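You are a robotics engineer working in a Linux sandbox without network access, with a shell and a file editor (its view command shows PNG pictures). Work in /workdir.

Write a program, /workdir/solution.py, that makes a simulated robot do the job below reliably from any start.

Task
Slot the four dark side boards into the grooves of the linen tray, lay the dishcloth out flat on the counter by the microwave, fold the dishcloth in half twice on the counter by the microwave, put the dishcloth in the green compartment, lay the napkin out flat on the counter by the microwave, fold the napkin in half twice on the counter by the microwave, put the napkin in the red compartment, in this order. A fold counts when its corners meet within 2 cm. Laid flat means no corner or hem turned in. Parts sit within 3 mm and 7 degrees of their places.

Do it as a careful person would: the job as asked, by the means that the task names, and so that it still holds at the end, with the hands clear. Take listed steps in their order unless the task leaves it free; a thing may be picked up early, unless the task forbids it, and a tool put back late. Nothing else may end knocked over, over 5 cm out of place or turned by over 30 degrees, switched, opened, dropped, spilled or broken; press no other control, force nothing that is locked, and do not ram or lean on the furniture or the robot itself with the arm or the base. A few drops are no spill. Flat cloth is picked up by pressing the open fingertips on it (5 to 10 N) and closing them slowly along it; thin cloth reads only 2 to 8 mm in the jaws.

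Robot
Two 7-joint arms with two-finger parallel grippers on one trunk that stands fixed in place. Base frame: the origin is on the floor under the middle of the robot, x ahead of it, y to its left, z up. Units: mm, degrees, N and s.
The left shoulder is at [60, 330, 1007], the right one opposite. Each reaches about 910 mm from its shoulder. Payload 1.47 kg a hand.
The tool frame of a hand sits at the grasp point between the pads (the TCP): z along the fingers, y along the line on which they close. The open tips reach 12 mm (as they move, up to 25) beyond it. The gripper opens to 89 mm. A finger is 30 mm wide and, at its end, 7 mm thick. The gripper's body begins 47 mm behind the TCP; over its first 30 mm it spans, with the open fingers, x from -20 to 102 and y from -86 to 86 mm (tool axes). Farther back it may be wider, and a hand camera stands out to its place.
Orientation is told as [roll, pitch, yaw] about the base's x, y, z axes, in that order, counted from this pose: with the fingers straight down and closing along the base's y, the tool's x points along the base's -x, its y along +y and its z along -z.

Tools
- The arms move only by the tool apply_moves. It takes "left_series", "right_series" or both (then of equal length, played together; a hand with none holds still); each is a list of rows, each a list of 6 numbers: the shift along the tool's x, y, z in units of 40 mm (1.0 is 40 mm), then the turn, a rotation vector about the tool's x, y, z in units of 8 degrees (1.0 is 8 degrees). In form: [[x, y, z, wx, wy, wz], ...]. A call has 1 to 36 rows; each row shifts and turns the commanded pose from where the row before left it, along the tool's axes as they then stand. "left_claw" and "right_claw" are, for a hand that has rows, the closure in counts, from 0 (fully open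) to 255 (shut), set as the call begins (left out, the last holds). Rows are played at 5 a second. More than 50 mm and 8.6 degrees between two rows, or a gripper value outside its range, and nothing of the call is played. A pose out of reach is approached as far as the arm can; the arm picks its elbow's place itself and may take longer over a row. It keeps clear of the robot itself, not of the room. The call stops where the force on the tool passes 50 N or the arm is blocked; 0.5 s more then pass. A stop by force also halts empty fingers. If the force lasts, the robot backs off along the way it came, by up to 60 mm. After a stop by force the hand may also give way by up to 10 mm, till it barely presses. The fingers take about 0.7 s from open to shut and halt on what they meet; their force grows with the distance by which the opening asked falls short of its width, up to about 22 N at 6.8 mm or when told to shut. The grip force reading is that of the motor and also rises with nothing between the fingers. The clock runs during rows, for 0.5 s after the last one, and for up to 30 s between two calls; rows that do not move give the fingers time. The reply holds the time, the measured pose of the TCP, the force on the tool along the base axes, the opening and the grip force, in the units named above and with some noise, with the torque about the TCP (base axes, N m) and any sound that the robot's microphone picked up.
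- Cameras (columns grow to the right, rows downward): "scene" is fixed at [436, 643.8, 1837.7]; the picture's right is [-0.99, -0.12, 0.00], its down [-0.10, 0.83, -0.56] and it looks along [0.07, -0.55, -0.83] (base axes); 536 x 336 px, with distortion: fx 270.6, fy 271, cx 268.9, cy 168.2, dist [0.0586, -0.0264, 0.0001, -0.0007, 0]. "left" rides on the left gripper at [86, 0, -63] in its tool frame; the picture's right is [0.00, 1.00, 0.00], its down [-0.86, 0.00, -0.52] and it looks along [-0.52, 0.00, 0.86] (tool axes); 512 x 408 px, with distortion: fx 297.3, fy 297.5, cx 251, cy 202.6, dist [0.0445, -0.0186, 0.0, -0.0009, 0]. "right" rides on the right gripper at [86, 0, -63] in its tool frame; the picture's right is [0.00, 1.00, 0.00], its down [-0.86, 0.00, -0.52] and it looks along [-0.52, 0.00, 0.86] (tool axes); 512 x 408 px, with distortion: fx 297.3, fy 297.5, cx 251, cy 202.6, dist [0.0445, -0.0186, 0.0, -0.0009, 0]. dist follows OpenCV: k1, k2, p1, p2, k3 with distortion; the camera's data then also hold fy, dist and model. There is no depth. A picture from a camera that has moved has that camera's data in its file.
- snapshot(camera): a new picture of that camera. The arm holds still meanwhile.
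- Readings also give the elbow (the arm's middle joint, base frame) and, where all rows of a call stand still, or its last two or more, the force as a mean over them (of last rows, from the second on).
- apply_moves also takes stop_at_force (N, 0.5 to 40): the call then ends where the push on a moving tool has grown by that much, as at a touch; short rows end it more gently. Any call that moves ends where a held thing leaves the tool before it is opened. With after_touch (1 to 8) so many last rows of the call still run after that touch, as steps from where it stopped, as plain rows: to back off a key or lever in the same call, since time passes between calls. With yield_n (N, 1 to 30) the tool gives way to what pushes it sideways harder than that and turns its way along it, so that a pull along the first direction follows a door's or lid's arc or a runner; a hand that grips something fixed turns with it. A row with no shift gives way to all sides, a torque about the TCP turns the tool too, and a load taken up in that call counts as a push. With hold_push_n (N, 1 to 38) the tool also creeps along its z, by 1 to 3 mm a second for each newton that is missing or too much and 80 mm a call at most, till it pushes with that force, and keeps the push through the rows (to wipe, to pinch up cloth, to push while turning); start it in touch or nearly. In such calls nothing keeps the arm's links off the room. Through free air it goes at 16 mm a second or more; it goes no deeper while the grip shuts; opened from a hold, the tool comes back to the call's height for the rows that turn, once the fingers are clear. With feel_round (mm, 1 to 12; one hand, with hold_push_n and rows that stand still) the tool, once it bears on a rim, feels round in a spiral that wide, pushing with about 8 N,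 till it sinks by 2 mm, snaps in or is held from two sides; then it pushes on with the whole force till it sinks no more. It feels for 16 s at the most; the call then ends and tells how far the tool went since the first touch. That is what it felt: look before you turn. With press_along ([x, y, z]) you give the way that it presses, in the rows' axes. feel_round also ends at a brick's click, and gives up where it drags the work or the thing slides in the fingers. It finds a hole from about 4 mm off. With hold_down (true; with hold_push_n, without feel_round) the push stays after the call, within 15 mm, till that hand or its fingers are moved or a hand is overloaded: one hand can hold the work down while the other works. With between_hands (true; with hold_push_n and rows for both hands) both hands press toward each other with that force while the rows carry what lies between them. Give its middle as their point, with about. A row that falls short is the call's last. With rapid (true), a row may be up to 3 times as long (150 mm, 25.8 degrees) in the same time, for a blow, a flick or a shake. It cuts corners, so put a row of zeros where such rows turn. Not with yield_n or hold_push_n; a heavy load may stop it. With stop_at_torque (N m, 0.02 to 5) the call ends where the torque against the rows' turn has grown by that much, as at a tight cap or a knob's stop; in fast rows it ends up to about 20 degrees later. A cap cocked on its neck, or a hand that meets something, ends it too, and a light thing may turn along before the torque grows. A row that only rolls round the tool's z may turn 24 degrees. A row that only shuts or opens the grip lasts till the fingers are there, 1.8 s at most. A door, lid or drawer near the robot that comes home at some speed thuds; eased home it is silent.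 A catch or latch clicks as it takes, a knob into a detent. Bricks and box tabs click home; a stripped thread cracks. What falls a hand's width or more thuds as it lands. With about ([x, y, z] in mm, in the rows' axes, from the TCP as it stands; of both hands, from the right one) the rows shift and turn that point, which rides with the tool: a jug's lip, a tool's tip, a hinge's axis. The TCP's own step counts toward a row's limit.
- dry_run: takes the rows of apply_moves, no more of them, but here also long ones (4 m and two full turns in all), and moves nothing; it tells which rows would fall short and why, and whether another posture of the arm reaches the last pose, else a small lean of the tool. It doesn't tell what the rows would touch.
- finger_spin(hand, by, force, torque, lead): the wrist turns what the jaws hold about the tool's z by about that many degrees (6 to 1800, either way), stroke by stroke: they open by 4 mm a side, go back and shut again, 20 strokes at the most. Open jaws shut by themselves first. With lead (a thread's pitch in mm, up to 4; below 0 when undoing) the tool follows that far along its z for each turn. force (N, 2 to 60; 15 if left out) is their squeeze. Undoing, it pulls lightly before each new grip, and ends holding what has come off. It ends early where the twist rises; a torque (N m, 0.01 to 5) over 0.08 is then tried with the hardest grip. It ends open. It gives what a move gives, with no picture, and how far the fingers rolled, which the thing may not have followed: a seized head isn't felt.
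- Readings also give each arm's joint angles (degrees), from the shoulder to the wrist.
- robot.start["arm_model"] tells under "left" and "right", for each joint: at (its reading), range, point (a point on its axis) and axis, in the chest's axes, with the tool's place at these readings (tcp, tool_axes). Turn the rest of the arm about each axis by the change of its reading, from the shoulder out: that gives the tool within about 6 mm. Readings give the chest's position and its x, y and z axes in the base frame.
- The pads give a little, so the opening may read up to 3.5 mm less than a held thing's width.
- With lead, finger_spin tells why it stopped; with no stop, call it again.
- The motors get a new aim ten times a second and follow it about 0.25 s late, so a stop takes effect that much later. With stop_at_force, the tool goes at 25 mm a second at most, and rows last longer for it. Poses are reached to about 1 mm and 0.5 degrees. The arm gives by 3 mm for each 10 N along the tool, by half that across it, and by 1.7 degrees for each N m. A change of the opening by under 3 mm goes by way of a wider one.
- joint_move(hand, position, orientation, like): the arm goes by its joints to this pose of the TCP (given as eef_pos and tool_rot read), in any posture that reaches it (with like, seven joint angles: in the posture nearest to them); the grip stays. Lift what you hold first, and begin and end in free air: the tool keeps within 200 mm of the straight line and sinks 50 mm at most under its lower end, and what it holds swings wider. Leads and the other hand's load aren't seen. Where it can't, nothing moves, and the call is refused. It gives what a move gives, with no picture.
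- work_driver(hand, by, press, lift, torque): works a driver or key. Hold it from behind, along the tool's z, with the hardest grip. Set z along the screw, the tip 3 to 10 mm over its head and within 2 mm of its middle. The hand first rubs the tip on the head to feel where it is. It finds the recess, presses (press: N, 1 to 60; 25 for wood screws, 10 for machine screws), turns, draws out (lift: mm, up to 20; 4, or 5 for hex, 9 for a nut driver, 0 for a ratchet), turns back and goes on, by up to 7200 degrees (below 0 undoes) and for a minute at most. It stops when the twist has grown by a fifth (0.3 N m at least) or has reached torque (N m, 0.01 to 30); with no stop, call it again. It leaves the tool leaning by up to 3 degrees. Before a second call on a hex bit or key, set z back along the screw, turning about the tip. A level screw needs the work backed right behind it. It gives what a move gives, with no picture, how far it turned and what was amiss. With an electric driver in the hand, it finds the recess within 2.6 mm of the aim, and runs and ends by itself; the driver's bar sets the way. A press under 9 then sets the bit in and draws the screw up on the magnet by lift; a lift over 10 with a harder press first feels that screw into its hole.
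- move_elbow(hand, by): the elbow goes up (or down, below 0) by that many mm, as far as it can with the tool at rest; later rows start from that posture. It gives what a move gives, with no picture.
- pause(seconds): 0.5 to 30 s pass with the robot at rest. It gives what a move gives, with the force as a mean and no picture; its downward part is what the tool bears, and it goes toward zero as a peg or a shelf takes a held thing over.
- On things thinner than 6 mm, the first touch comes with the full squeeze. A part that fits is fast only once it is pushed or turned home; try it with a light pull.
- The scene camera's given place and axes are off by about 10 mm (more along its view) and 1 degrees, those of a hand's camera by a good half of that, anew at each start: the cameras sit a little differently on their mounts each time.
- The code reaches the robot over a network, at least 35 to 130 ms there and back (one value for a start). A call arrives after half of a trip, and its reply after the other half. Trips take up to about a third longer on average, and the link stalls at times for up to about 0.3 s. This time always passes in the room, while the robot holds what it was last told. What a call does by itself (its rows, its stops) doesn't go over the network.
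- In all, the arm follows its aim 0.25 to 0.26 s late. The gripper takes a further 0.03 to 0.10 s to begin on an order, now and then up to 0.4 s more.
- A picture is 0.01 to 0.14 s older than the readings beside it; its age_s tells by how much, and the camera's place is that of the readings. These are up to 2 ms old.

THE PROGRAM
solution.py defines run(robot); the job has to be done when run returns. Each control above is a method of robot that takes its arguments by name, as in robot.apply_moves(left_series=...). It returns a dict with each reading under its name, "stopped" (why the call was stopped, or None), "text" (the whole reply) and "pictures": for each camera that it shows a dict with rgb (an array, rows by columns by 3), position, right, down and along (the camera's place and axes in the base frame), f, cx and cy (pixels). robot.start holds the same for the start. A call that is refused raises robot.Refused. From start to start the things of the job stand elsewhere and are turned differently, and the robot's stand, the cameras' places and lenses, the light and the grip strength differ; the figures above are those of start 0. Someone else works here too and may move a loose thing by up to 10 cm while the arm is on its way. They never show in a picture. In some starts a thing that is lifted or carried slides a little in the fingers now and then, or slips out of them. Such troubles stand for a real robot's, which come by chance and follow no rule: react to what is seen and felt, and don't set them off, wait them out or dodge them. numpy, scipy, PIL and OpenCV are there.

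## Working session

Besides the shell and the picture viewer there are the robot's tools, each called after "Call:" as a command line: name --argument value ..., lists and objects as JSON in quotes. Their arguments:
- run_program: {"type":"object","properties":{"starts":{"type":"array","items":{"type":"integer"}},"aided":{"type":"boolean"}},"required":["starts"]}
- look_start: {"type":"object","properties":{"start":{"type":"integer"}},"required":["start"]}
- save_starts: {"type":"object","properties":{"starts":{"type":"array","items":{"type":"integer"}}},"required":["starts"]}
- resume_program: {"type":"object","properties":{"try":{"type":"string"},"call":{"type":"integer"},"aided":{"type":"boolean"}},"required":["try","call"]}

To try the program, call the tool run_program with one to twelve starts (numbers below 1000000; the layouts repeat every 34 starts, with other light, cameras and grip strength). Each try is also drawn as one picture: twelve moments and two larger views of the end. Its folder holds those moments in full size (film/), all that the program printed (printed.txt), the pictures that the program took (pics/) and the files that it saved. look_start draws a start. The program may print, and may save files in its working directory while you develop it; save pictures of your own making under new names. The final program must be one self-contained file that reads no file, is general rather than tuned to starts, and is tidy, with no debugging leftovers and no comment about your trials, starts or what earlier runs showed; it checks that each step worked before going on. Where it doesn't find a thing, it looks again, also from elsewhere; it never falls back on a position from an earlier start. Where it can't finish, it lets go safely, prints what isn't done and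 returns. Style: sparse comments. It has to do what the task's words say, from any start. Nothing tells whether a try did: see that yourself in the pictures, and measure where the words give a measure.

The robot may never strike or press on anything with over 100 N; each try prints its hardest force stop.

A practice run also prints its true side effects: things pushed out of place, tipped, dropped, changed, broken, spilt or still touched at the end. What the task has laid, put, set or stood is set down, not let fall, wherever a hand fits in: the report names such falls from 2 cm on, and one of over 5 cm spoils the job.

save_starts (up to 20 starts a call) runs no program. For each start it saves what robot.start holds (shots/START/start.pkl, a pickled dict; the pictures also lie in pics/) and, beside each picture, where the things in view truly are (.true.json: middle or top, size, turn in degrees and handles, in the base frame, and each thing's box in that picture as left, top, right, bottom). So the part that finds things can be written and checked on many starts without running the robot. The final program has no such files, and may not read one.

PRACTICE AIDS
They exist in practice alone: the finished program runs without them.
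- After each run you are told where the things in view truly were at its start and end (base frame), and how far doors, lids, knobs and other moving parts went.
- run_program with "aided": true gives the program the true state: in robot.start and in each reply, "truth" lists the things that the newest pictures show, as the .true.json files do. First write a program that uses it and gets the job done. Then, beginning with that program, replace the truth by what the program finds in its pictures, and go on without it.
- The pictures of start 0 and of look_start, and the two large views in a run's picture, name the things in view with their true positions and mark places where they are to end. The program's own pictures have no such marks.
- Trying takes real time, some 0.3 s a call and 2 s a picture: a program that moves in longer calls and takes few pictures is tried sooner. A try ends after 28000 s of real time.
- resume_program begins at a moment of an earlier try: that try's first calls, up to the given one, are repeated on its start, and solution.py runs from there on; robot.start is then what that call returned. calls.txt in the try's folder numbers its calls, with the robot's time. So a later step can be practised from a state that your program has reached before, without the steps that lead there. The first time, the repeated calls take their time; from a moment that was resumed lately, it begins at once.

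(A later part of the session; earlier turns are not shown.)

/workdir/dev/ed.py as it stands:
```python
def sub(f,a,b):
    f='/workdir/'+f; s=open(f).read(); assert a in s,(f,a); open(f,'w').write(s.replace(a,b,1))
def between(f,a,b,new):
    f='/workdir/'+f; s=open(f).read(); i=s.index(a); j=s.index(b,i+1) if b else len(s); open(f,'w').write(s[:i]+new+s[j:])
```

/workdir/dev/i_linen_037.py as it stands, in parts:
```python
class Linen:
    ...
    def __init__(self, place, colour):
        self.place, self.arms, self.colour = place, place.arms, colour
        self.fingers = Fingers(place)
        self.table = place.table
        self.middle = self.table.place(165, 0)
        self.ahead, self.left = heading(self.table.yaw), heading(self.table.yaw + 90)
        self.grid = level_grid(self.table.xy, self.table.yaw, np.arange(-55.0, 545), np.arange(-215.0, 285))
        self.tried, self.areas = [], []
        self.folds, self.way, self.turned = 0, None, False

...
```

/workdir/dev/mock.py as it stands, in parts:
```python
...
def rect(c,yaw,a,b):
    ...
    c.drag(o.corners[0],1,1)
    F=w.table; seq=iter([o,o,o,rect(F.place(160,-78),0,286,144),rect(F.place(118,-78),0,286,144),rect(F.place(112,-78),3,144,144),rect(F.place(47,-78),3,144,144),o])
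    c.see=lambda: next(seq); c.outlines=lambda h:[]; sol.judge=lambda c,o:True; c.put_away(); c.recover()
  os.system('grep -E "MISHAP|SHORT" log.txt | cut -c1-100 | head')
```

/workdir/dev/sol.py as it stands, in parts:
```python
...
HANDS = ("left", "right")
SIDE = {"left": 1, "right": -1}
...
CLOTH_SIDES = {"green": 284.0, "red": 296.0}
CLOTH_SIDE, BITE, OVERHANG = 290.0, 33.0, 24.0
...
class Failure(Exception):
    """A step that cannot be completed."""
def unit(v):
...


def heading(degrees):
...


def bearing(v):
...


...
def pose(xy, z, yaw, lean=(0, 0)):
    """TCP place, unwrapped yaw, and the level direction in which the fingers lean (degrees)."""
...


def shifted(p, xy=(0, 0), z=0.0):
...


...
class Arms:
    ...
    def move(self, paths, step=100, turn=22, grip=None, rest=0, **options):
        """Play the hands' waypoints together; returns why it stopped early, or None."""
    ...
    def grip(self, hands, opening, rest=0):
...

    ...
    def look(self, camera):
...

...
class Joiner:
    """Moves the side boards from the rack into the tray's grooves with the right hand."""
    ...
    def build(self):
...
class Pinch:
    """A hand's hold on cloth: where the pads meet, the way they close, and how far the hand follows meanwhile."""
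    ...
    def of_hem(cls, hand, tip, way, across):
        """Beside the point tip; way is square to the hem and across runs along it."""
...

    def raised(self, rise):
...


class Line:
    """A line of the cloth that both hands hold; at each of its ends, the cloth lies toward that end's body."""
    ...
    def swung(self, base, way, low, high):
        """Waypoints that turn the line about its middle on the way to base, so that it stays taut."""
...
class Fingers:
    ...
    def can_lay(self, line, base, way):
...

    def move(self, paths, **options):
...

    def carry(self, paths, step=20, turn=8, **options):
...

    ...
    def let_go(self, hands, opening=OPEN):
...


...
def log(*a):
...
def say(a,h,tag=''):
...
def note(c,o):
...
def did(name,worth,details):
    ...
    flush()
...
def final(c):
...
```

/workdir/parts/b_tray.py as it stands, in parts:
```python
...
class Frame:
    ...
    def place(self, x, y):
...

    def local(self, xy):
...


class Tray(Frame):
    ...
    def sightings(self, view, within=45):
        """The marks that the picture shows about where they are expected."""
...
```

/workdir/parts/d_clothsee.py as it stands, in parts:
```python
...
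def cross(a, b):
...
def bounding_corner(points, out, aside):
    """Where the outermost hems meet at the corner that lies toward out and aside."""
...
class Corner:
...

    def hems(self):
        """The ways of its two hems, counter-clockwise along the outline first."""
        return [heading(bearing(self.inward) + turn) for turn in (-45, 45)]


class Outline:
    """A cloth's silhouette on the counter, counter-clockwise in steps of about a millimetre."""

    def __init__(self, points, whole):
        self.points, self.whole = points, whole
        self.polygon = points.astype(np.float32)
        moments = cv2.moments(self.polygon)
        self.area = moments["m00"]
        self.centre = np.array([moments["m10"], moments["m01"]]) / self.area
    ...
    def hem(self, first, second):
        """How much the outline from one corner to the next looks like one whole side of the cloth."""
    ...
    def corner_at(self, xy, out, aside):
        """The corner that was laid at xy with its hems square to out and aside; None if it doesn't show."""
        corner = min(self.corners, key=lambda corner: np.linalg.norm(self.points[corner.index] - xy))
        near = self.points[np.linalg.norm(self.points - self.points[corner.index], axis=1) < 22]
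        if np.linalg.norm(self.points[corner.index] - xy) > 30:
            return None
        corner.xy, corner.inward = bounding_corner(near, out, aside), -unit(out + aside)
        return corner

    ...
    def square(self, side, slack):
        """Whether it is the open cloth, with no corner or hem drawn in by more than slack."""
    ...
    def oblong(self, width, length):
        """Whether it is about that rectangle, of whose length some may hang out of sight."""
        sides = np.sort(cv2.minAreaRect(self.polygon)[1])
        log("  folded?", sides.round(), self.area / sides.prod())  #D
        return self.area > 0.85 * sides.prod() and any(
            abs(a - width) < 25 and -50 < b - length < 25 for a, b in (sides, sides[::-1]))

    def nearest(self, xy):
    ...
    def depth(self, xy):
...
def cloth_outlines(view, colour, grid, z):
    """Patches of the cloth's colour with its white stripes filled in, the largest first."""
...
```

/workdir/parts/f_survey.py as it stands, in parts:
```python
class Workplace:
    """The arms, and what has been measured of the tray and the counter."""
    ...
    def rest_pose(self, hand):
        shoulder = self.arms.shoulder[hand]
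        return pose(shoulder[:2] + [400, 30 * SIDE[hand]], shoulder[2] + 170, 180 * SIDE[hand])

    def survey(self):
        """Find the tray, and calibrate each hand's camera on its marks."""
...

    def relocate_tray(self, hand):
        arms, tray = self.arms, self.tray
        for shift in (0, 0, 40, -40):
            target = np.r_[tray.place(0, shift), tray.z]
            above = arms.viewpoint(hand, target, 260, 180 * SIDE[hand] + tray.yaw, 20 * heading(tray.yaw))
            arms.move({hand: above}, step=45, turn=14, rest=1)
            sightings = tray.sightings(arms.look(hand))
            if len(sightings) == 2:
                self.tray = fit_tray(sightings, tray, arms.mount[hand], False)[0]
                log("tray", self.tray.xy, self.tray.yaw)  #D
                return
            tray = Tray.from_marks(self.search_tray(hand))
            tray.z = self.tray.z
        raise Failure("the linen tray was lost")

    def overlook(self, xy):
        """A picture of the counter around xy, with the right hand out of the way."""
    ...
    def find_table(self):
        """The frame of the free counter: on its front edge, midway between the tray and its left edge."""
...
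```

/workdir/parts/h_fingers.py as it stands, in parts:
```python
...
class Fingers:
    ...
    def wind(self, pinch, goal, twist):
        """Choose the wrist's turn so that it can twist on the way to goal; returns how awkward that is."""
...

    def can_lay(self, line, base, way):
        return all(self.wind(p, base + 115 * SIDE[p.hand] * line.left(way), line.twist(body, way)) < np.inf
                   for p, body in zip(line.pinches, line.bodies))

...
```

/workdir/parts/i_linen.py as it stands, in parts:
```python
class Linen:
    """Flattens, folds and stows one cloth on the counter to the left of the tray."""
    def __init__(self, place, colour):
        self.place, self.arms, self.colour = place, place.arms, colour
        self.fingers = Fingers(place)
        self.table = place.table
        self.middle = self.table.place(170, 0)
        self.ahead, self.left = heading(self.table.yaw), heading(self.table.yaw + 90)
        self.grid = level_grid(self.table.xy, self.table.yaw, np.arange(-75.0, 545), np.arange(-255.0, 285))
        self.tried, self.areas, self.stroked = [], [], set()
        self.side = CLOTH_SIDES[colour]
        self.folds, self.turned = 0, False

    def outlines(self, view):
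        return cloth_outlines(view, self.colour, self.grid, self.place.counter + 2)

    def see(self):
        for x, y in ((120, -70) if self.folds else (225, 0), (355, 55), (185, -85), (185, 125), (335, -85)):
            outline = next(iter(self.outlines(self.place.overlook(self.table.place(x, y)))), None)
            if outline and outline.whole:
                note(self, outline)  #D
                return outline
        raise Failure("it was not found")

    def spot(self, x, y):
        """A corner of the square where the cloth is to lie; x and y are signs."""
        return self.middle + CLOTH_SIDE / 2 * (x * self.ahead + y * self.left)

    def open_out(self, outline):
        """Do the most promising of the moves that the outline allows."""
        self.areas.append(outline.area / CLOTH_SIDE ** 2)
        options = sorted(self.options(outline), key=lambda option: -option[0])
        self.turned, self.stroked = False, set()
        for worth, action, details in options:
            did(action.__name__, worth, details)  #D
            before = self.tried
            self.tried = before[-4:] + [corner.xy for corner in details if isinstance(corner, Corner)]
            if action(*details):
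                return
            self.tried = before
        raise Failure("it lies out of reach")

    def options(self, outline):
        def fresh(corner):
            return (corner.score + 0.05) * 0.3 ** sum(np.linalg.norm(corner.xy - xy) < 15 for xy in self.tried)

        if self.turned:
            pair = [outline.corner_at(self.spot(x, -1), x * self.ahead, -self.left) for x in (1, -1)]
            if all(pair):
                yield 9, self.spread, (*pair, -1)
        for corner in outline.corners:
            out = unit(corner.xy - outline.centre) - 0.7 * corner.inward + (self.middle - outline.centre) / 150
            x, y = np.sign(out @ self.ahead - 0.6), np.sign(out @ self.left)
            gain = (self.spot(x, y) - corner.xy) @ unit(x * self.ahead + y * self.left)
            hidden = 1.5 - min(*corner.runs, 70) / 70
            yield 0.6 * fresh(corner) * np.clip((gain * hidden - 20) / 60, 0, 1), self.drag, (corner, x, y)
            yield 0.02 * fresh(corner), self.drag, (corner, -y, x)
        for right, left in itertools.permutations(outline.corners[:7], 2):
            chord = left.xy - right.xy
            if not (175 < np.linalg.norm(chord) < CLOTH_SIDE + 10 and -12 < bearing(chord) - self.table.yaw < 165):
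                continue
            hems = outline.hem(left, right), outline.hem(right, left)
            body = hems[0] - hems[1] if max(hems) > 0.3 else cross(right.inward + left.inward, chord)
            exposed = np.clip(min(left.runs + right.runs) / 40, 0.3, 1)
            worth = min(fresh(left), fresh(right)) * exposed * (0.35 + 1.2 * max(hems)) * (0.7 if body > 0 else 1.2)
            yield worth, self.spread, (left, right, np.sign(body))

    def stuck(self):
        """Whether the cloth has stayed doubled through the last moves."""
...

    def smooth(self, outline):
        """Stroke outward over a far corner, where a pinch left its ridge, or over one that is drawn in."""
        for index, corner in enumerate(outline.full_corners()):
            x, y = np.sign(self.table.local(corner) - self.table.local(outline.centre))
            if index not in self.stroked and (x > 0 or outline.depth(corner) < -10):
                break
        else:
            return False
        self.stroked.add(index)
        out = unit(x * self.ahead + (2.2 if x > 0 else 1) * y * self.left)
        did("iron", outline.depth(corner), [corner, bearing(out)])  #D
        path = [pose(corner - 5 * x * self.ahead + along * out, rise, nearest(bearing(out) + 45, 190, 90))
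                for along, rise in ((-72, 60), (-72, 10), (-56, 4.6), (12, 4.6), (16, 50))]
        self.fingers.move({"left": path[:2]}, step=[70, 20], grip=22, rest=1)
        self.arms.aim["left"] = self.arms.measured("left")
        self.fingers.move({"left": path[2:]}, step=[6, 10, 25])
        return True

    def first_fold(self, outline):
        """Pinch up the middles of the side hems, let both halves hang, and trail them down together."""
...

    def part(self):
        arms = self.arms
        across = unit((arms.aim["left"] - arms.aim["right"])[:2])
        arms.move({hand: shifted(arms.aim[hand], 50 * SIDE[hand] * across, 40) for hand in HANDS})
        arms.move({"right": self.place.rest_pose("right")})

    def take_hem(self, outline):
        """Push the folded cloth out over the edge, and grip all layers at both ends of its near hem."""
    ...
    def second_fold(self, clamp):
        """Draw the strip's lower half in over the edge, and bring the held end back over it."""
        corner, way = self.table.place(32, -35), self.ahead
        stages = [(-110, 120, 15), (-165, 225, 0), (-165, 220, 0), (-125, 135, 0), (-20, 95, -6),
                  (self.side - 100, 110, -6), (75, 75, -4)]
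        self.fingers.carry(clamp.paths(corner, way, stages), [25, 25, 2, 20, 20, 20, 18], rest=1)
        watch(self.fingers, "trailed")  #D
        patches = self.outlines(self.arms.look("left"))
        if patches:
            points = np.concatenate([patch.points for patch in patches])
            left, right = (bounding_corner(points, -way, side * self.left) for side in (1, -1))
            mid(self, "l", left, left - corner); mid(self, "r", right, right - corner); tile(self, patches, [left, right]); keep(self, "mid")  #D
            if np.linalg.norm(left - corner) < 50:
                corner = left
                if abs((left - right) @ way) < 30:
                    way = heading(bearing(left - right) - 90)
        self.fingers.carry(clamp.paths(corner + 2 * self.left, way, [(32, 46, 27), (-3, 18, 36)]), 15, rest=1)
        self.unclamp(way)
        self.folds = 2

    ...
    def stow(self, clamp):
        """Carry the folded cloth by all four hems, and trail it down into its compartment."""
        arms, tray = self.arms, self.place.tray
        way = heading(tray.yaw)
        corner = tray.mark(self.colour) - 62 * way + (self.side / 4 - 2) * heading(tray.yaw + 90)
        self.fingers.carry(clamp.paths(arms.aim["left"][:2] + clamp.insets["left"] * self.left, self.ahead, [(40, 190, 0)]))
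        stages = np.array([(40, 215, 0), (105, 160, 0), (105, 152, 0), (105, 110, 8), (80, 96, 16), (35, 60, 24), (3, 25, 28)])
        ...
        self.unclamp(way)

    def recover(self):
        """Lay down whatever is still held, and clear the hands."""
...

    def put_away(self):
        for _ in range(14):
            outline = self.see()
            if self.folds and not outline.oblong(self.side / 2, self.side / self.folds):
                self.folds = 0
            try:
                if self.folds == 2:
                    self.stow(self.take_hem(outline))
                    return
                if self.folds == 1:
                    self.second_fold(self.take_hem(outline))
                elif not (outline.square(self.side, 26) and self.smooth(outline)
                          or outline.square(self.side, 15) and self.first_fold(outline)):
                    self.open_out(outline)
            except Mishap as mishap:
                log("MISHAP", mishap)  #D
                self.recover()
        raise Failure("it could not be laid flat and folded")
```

View /workdir/dev/v.png

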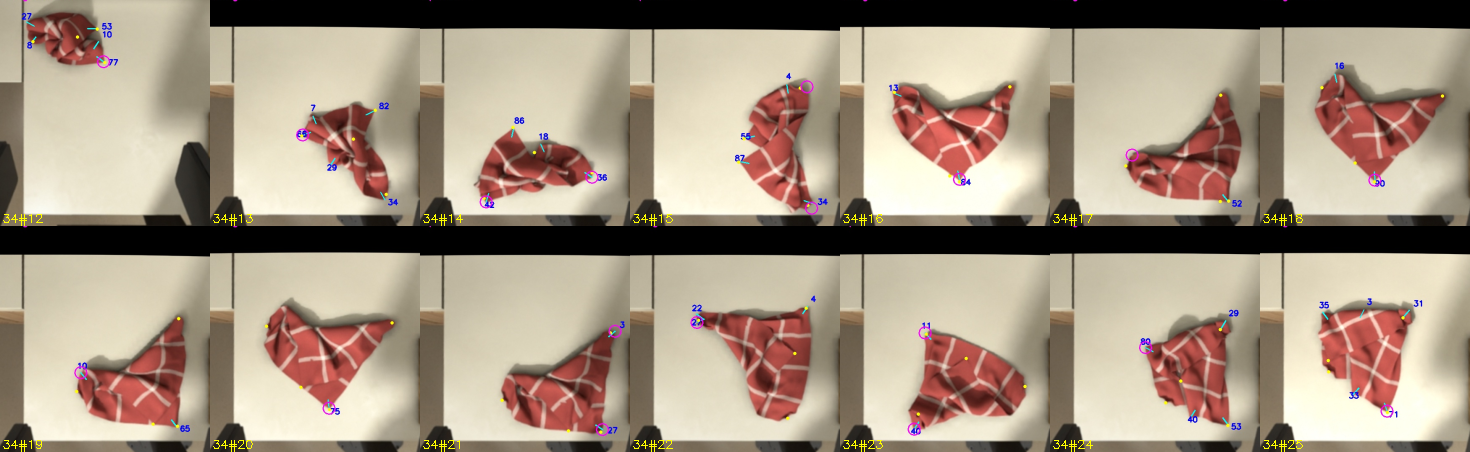

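```bash
cd /workdir; cat parts/b_tray.py parts/c_boardsee.py
```

```text
def sharp_edge(view, points, normals, reach):
    """Slide pixels along their normals to where the colour is halfway between its two sides."""
    offsets = np.linspace(-reach, reach, 21)
    taps = (points[:, None] + offsets[:, None] * normals[:, None]).astype(np.float32)
    profile = cv2.remap(view.rgb.astype(np.float32), taps, None, cv2.INTER_LINEAR)
    inner, outer = profile[:, :2].mean(1, keepdims=True), profile[:, -2:].mean(1, keepdims=True)
    share = ((profile - inner) * (outer - inner)).sum(2) / (((outer - inner) ** 2).sum(2) + 1e-6)
    beyond = np.clip(2 * share - 0.5, 0, 1).sum(1)
    return points + normals * ((len(offsets) / 2 - beyond) * (offsets[1] - offsets[0]))[:, None]


def disc_outlines(view):
    """Outlines of the round green and red marks that lie on light wood."""
    red, blue = view.tints()
    wood = (red > 0.05) & (red < 0.55) & (blue < -0.18)
    found = {"green": [], "red": []}
    for colour, level in (("green", -0.12 - red), ("red", red - 0.66), ("red", red - 0.42)):
        fine = cv2.resize(level, None, fx=3, fy=3, interpolation=cv2.INTER_LINEAR) > 0
        for contour in cv2.findContours(fine.astype(np.uint8), cv2.RETR_LIST, cv2.CHAIN_APPROX_NONE)[0]:
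            if len(contour) < 40:
                continue
            outline = (contour[:, 0] - 1) / 3.0
            centre, size, angle = cv2.fitEllipse(outline.astype(np.float32))
            if not min(size) > max(3, 0.3 * max(size)):
                continue
            frame = np.array([heading(angle), heading(angle + 90)])
            roundness = np.abs(np.linalg.norm(2 * (outline - centre) @ frame.T / size, axis=1) - 1).max()
            spokes = heading(np.arange(0, 360, 10)).T * size / 2 @ frame
            ring = np.rint(centre + spokes * (1.05 + 7 / min(size))).astype(int)
            inside = (ring >= 0).all() and (ring < red.shape[::-1]).all()
            if roundness < 0.02 + 3 / min(size) and inside and wood[ring[:, 1], ring[:, 0]].mean() > 0.7:
                normals = spokes / np.linalg.norm(spokes, axis=1, keepdims=True)
                found[colour].append(sharp_edge(view, centre + spokes, normals, min(4, min(size) / 3)))
    return found


def locate_marks(view):
    """Rough places of the two marks from one picture, by their known size and spacing."""
    found = disc_outlines(view)
    for outlines in itertools.product(found["green"], found["red"]):
        rims = [view.on_level(outline, view.origin[2] - 1) - view.origin[:2] for outline in outlines]
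        circles = [cv2.minEnclosingCircle((1000 * rim).astype(np.float32)) for rim in rims]
        centres = np.array([centre for centre, _ in circles]) / 1000
        drop = DISC_GAP / np.linalg.norm(centres[1] - centres[0])
        if all(abs(radius / 1000 * drop / DISC_RADIUS - 1) < 0.25 for _, radius in circles):
            return view.origin + drop * np.c_[centres, [-1, -1]]
    return None


class Frame:
    """A level frame."""

    def __init__(self, x, y, z, yaw):
        self.xy, self.z, self.yaw = np.array([x, y]), z, yaw

    def place(self, x, y):
        return self.xy + x * heading(self.yaw) + y * heading(self.yaw + 90)

    def local(self, xy):
        return (xy - self.xy) @ np.array([heading(self.yaw), heading(self.yaw + 90)]).T


class Tray(Frame):
    """The tray's frame: midway between the marks, y toward the red one, z on its floor."""

    @classmethod
    def from_marks(cls, marks):
        return cls(*marks.mean(0), bearing(marks[1] - marks[0]) - 90)

    def mark(self, colour):
        return self.place(0, DISC_GAP / 2 * (1 if colour == "red" else -1))

    def sightings(self, view, within=45):
        """The marks that the picture shows about where they are expected."""
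        seen = {}
        for colour, outlines in disc_outlines(view).items():
            for outline in outlines:
                rim = view.on_level(outline, self.z)
                radius = np.linalg.norm(rim - rim.mean(0), axis=1).mean()
                if np.linalg.norm(rim.mean(0) - self.mark(colour)) < within and abs(radius - DISC_RADIUS) < 8:
                    seen[colour] = (view.picture, colour, outline)
        return list(seen.values())


def fit_tray(sightings, tray, mount, free_mount):
    """Fit the tray, and with free_mount the camera's mount and the tray's height, to the marks' outlines."""
    def unpack(v):
        return Tray(v[0], v[1], v[5] if free_mount else tray.z, v[2]), (v[6:] if free_mount else mount)

    def misfit(v):
        guess, seat = unpack(v)
        errors = [seat * [0.1, 0.1, 0.1, 1, 1, 1]]
        for picture, colour, outline in sightings:
            rim = View(picture, seat).on_level(outline, guess.z)
            errors.append(np.linalg.norm(rim - guess.mark(colour), axis=1) - v[3 + (colour == "red")])
        return np.concatenate(errors)

    first = [*tray.xy, tray.yaw, DISC_RADIUS, DISC_RADIUS] + ([tray.z, *mount] if free_mount else [])
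    fit = least_squares(misfit, first)
    return (*unpack(fit.x), np.sqrt(np.mean(fit.fun[6:] ** 2)))


def level_grid(centre, yaw, along, across):
    """Level places, rows running along the heading yaw and columns to its left."""
    return centre + along[:, None, None] * heading(yaw) + across[None, :, None] * heading(yaw + 90)


def dark_wood(view):
    red, blue = view.tints()
    return (red > 0.25) & (red < 0.85) & (red + 0.55 * blue > 0.12) & (blue < -0.08)


def standing_boards(views, centre, z):
    """Top edges of boards: narrow brown stripes that all the views put at the same place at height z."""
    span = np.arange(-260.0, 260.0)
    tops = [(view, view.rgb[..., 0] * dark_wood(view).astype(np.float32)) for view in views]
    shade = np.min([view.sample(top, level_grid(centre, 0, span, span), z) for view, top in tops], axis=0)
    hits = []
    for yaw in np.arange(-90, 90, 1.0):
        taps = (level_grid(-span[0], yaw, span, span)[..., ::-1]).astype(np.float32)
        turned = cv2.blur(cv2.remap(shade, taps, None, cv2.INTER_LINEAR), (3, 1))
        flank = np.maximum(np.roll(turned, 6, 1), np.roll(turned, -6, 1))
        score = cv2.blur(np.clip((turned - flank) / (0.4 * turned + 12), 0, 1), (5, int(BOARD_LENGTH) - 1))
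        peaks = np.argwhere((score > 0.45) & (score == cv2.dilate(score, np.ones((61, 15)))))
        hits += [(score[i, j], centre + span[i] * heading(yaw) + span[j] * heading(yaw + 90), yaw) for i, j in peaks]
    boards = []
    for score, middle, yaw in sorted(hits, key=lambda hit: -hit[0]):
        if all(abs((middle - other) @ heading(turn + 90)) > 10 or np.linalg.norm(middle - other) > 120
               for other, turn in boards):
            boards.append((middle, yaw))
            log("  board", float(score), middle, yaw)  #D
    return boards


def board_close_up(view, middle, yaw, z):
    """Refine a top edge's middle from the half that lies under the camera; None if it isn't there."""
    across, light = np.arange(-12, 12.1, 0.25), np.log(view.rgb.astype(np.float32) + 20)
    half = int(BOARD_THICK / 2 / 0.25)
    stations, offsets = np.array([35.0, 53.0, 71.0]), []
    brown = dark_wood(view).astype(np.float32)
    for station in stations:
        grid = level_grid(middle, yaw, station + np.arange(-9, 9, 0.5), across)
        slope = ndimage.gaussian_filter1d(view.sample(light, grid, z).mean(0), 1.5, axis=0, order=1)
        edge = np.sqrt(np.linalg.norm(slope, axis=1))
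        share = ndimage.uniform_filter1d(view.sample(brown, grid, z).mean(0), 2 * half - 6)
        offsets.append(across[np.argmax(np.roll(edge, half) * np.roll(edge, -half) * share * (np.abs(across) < 9))])
    middle = middle + np.median(offsets) * heading(yaw + 90)
    spine = view.sample(brown, level_grid(middle, yaw, np.arange(30.0, 65.0), np.zeros(1)), z)
    if np.diff(np.sort(offsets)).min() > 1 or spine.mean() < 0.8:
        return None
    along = np.arange(-30, 25, 0.25)
    strip = view.sample(light, level_grid(middle, yaw, BOARD_LENGTH / 2 + along, np.arange(-1.5, 1.6, 0.5)), z)
    strip = ndimage.gaussian_filter1d(strip.mean(1), 1.5, axis=0)
    tint = strip[:, [0, 2]] - strip[:, [1]]
    beyond = np.linalg.norm(tint - np.median(tint[:40], axis=0), axis=1) > 0.13
    change = np.argmax(ndimage.binary_opening(beyond, np.ones(4)))
    if change < 20:
        return None
    edge = np.linalg.norm(np.gradient(strip, axis=0), axis=1)
    return middle + along[change - 8 + np.argmax(edge[change - 8:change + 3])] * heading(yaw)
```

```bash
cd /workdir; python3 - <<'P'
import sys; sys.path.insert(0,'dev')
from ed import *
sub('parts/b_tray.py','def sightings(self, view, within=45):','def sightings(self, view):')
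sub('parts/b_tray.py','< within and','< 120 and')
sub('parts/b_tray.py','errors = [seat * [0.1, 0.1, 0.1, 1, 1, 1]]','errors = [seat * [0.1, 0.1, 0.1, 1, 1, 1], [0.05 * (guess.yaw - tray.yaw)]]')
sub('parts/b_tray.py','fit.fun[6:]','fit.fun[7:]')
sub('parts/f_survey.py','def relocate_tray(self, hand):','def relocate_tray(self, hand, bare_marks=2):')
sub('parts/f_survey.py','if len(sightings) == 2:','if len(sightings) >= bare_marks:')

between('parts/d_clothsee.py','    def hems(self):','class Outline:','''    def hems(self, sense):
        """The way of its hem that runs counter-clockwise (sense 1) or clockwise, and the way from that hem inward."""
        along = bearing(self.inward) - sense * np.clip(self.angle / 2, 25, 45)
        return heading(along), heading(along + 90 * sense)


''')
sub('parts/d_clothsee.py','corner.xy, corner.inward = bounding_corner(near, out, aside), -unit(out + aside)','corner.xy, corner.inward, corner.angle = bounding_corner(near, out, aside), -unit(out + aside), 90')

sub('parts/i_linen.py','''        self.tried, self.areas, self.stroked = [], [], set()
''','''        self.tried, self.laid, self.areas, self.stroked, self.neighbours = [], [], [], set(), []
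''')
between('parts/i_linen.py','    def see(self):','    def spot(','''    def see(self):
        for x, y in ((120, -70) if self.folds else (225, 0), (355, 55), (185, -85), (185, 125), (335, -85)):
            view = self.place.overlook(self.table.place(x, y))
            outline = next(iter(self.outlines(view, self.colour)), None)
            if outline and outline.whole:
                self.neighbours = [patch for other in CLOTH_SIDES.keys() - {self.colour} for patch in self.outlines(view, other)]
                note(self, outline)  #D
                return outline
        raise Failure("it was not found")

''')
sub('parts/i_linen.py','''    def outlines(self, view):
        return cloth_outlines(view, self.colour,''','''    def outlines(self, view, colour):
        return cloth_outlines(view, colour,''')
sub('parts/i_linen.py','self.outlines(self.arms.look("left"))','self.outlines(self.arms.look("left"), self.colour)')
between('parts/i_linen.py','    def open_out(','    def smooth(','''    def open_out(self, outline):
        """Do the most promising of the moves that the outline allows."""
        self.areas.append(outline.area / CLOTH_SIDE ** 2)
        self.recall(outline)
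        options = sorted(self.options(outline), key=lambda option: -option[0])
        self.turned, self.stroked = False, set()
        for worth, action, details in options:
            did(action.__name__, worth, details)  #D
            before = self.tried
            self.tried = before[-4:] + [corner.xy for corner in details if isinstance(corner, Corner)]
            if action(*details):
                return
            self.tried = before
        raise Failure("it lies out of reach")

    def recall(self, outline):
        """Trust the corners that still lie where a hand laid them, however they look now."""
        laid, self.laid = self.laid, []
        for xy, score in laid:
            corner = min(outline.corners, key=lambda corner: np.linalg.norm(corner.xy - xy))
            if np.linalg.norm(corner.xy - xy) < 40:
                corner.score = max(corner.score, 0.7 * score)
                self.laid.append((corner.xy, 0.7 * score))
        outline.corners.sort(key=lambda corner: -corner.score)

    def options(self, outline):
        def fresh(corner):
            repeats = sum(np.linalg.norm(corner.xy - xy) < 15 for xy in self.tried)
            crowded = any(patch.depth(corner.xy) > -25 for patch in self.neighbours)
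            return (corner.score + 0.05) * 0.3 ** (repeats + 2 * crowded)

        if self.turned:
            pair = [outline.corner_at(self.spot(x, -1), x * self.ahead, -self.left) for x in (1, -1)]
            if all(pair):
                yield 9, self.spread, (*pair, -1)
        for corner in outline.corners:
            out = unit(corner.xy - outline.centre) - 0.7 * corner.inward + (self.middle - outline.centre) / 150
            x, y = np.sign(out @ self.ahead - 0.6), np.sign(out @ self.left)
            gain = (self.spot(x, y) - corner.xy) @ unit(x * self.ahead + y * self.left)
            gain = np.clip((gain * (1.5 - min(*corner.runs, 70) / 70) - 20) / 60, 0, 1)
            yield (0.3 if self.stuck(1) else 0.6) * fresh(corner) * gain, self.drag, (corner, x, y)
            yield 0.02 * fresh(corner), self.drag, (corner, -y, x)
            if self.stuck(4) and self.areas[-1] < 0.7:
                yield 3 + fresh(corner), self.shake_out, (corner,)
        for right, left in itertools.permutations(outline.corners[:7], 2):
            chord = left.xy - right.xy
            if not (175 < np.linalg.norm(chord) < self.side + 15 and -12 < bearing(chord) - self.table.yaw < 165):
                continue
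            hems = outline.hem(left, right), outline.hem(right, left)
            body = hems[0] - hems[1] if max(hems) > 0.3 else cross(right.inward + left.inward, chord)
            exposed = np.clip(min(left.runs + right.runs) / 40, 0.3, 1)
            worth = min(fresh(left), fresh(right)) * exposed * (0.25 + 1.3 * max(hems)) * (0.7 if body > 0 else 1.2)
            yield worth, self.spread, (left, right, np.sign(body))

    def stuck(self, moves):
        """Whether so many moves have opened the cloth no further."""
        return len(self.areas) > moves and max(self.areas[-moves:]) < max(self.areas[:-moves]) + 0.03

    def drag(self, corner, x, y):
        """Draw one corner low over the counter to its place."""
        out = unit(x * self.ahead + y * self.left)
        twist = np.clip(nearest(bearing(-out) - bearing(corner.inward), 0), -130, 130)
        goal = self.spot(x, y) - 36 * out
        pinch = self.fingers.easiest([Pinch.of_hem("left", corner.xy, *corner.hems(sense)) for sense in (1, -1)], goal, twist)
        if not pinch:
            return False
        self.fingers.pinch([pinch], 9)
        start, end = pinch.raised(0), pose(goal, 16, pinch.yaw + twist)
        rise = min(55, np.linalg.norm(goal - pinch.xy) / 4)
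        self.fingers.carry({"left": [shifted(0.8 * start + 0.2 * end, z=rise), shifted(end, -20 * out, rise / 5), end]}, 30, 14)
        self.fingers.let_go(["left"])
        self.laid.append((self.spot(x, y), corner.score))
        return True

    def shake_out(self, corner):
        """Lift the top layer alone till the rest falls open, and trail it down again."""
        over, goal = self.table.place(60, 30), self.spot(0.9, -0.6)
        pinch = self.fingers.easiest([Pinch("left", corner.xy + 42 * corner.inward, corner.hems(sense)[0], 36)
                                      for sense in (1, -1)], goal, 0)
        if not pinch:
            return False
        self.fingers.pinch([pinch], 5)
        stages = [(pinch.xy, 120), (over, 370), (0.7 * over + 0.3 * goal, 240), (goal, 16)]
        self.fingers.carry({"left": [pose(xy, rise, pinch.yaw) for xy, rise in stages]}, 30)
        self.fingers.let_go(["left"])
        self.areas = self.areas[-3:]
        return True

    def spread(self, left, right, sign):
        """Hold one side taut, and draw the cloth in over the counter's edge; a near side is only turned to the right."""
        way = self.left if sign > 0 else -self.ahead
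        hems = [corner.hems(sign * SIDE[hand]) for hand, corner in zip(HANDS, (left, right))]
        ends = [left.xy, right.xy]
        line = Line([Pinch.of_hem(hand, end, *ways) for hand, end, ways in zip(HANDS, ends, hems)],
                    ends, [ways[1] for ways in hems], self.side + 4)
        if line.sense != sign or not self.fingers.can_lay(line, self.middle, way):
            return False
        self.fingers.pinch(line.pinches, 8)
        if sign > 0:
            self.fingers.carry(line.swung(self.middle - 20 * way - 50 * self.ahead, way, 80, 260), 30, 12)
            self.fingers.carry(line.paths(self.middle, way, [(-50, 120), (-127, 14)]), 25)
            self.turned = True
        else:
            self.fingers.carry(line.swung(self.middle + 120 * way, way, 80, 290), 30, 12)
            self.fingers.carry(line.paths(self.middle, way, [(205, 285), (205, 280), (205, 210), (90, 180), (-60, 95), (-127, 14)]),
                               [25, 2, 20, 25, 25, 20])
        self.fingers.let_go(HANDS, 26)
        self.laid = [(self.spot(1, -sign), left.score), (self.spot(-sign, -1), right.score)]
        return True

''')
sub('parts/i_linen.py','(2.2 if x > 0 else 1)','(5 if x > 0 else 1)')
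sub('parts/i_linen.py','pose(corner - 5 * x * self.ahead + along * out','pose(corner - (10 if x > 0 else 0) * self.ahead + along * out')
sub('parts/i_linen.py','''    def part(self):''','''    def press_crease(self, outline):
        """Lay the standing crease over at both ends, which draws the top layer level with the lower one."""
        x, y = self.table.local(outline.points).T
        paths = {}
        for hand, station in (("left", x.max() - 22), ("right", max(x.min() + 22, 17))):
            crease = y[np.abs(x - station) < 10].min()
            paths[hand] = [pose(self.table.place(station, crease + aside), rise, self.table.yaw + 180 * SIDE[hand])
                           for aside, rise in ((16, 170), (16, 70), (16, 14), (6, 11), (-2, 6), (-5, -0.5))]
        self.fingers.move({"left": paths["left"][0]}, grip=0)
        self.fingers.move(paths, step=[90, 50, 20, 5, 5, 3], grip=0, rest=2)
        for hand in HANDS: say(self.arms, hand, "crease")  #D
        self.fingers.move({hand: shifted(path[-1], z=100) for hand, path in paths.items()}, step=35)
        self.part()

    def part(self):''')
sub('parts/i_linen.py','[(32, 46, 27), (-3, 18, 36)]','[(38, 46, 27), (4, 18, 36)]')
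sub('parts/i_linen.py','- 62 * way +','- 66 * way +')
between('parts/i_linen.py','    def put_away(',None,'''    def put_away(self):
        for _ in range(20):
            outline = self.see()
            if self.folds and not outline.oblong(self.side / 2, self.side / self.folds):
                self.folds, self.areas = 0, [1] + [0] * 3
            try:
                if self.folds == 2:
                    self.place.relocate_tray("left", 1)
                    self.stow(self.take_hem(outline))
                    return
                if self.folds == 1:
                    self.press_crease(outline)
                    self.second_fold(self.take_hem(self.see()))
                elif not (outline.square(self.side, 26) and self.smooth(outline)
                          or outline.square(self.side, 15) and self.first_fold(outline)):
                    self.open_out(outline)
            except Mishap as mishap:
                log("MISHAP", mishap)  #D
                self.recover()
        raise Failure("it could not be laid flat and folded")
''')
sub('dev/mock.py',"rect(F.place(118,-78),0,286,144),","rect(F.place(160,-78),0,286,144),rect(F.place(118,-78),0,286,144),")
sub('dev/mock.py',"c.outlines=lambda h:[];","c.outlines=lambda h,k:[]; w.relocate_tray=lambda *a:0; c.shake_out(o.corners[0]);")
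P
cat > dev/t_all.py <<'P'
def trial(robot):
    w=Workplace(robot); a=w.arms; w.survey()
    _pickle.dump((a.mount,vars(w.tray)),open('cal.pkl','wb'))
    try: Joiner(w).build()
    except Failure as f: log('FAIL boards',f); a.grip(['right'],30); a.move({'right':shifted(a.aim['right'],z=80)})
    say(a,'right','BOARDS'); w.find_table()
    for colour in ('green','red'):
        c=Linen(w,colour); c.put_away(); final(c)
P
dev/mk.sh dev/t_all.py; python3 dev/mock.py | grep -v spread
```

```text
(0, 0)
Traceback (most recent call last):
  File "/workdir/dev/mock.py", line 39, in <module>
    c.drag(o.corners[0],1,1)
    ~~~~~~^^^^^^^^^^^^^^^^^^
  File "/workdir/dev/sol.py", line 1139, in drag
    pinch = self.fingers.easiest([Pinch.of_hem("left", corner.xy, *corner.hems(sense)) for sense in (1, -1)], goal, twist)
            ^^^^^^^^^^^^^^^^^^^^
AttributeError: 'Fingers' object has no attribute 'easiest'
```

```bash
cd /workdir; python3 - <<'P'
import sys; sys.path.insert(0,'dev')
from ed import *
sub('parts/h_fingers.py','''    def can_lay(''','''    def easiest(self, pinches, goal, twist):
        strains = [self.wind(pinch, goal, twist) for pinch in pinches]
        return pinches[np.argmin(strains)] if min(strains) < np.inf else None

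    def can_lay(''')
sub('parts/i_linen.py','self.areas = self.areas[-3:]','self.areas = []')
sub('parts/i_linen.py','self.folds, self.areas = 0, [1] + [0] * 3','self.folds, self.areas = 0, []')
sub('parts/i_linen.py','relocate_tray("left", 1)','relocate_tray("right", 1)')
sub('parts/i_linen.py','''            if self.stuck(4) and self.areas[-1] < 0.7:
''','''            if doubled:
''')
sub('parts/i_linen.py','''        if self.turned:
            pair''','''        doubled = self.stuck(4) and self.areas[-1] < 0.7 or any(outline.oblong(self.side / 2, self.side / n) for n in (1, 2))
        if self.turned:
            pair''')
sub('parts/f_survey.py','[400, 30 * SIDE[hand]]','[400, 60 * SIDE[hand]]')
sub('parts/d_clothsee.py','''        log("  folded?", sides.round(), self.area / sides.prod())  #D''','''        if self.area > 0.8 * sides.prod(): log("  folded?", sides.round(), self.area / sides.prod())  #D''')
P
dev/mk.sh dev/t_all.py; python3 dev/mock.py | grep -v spread
```

```text
(0, 0)
(50, 50)
(0, 100)
(-50, -50)
(-50, 50)
```

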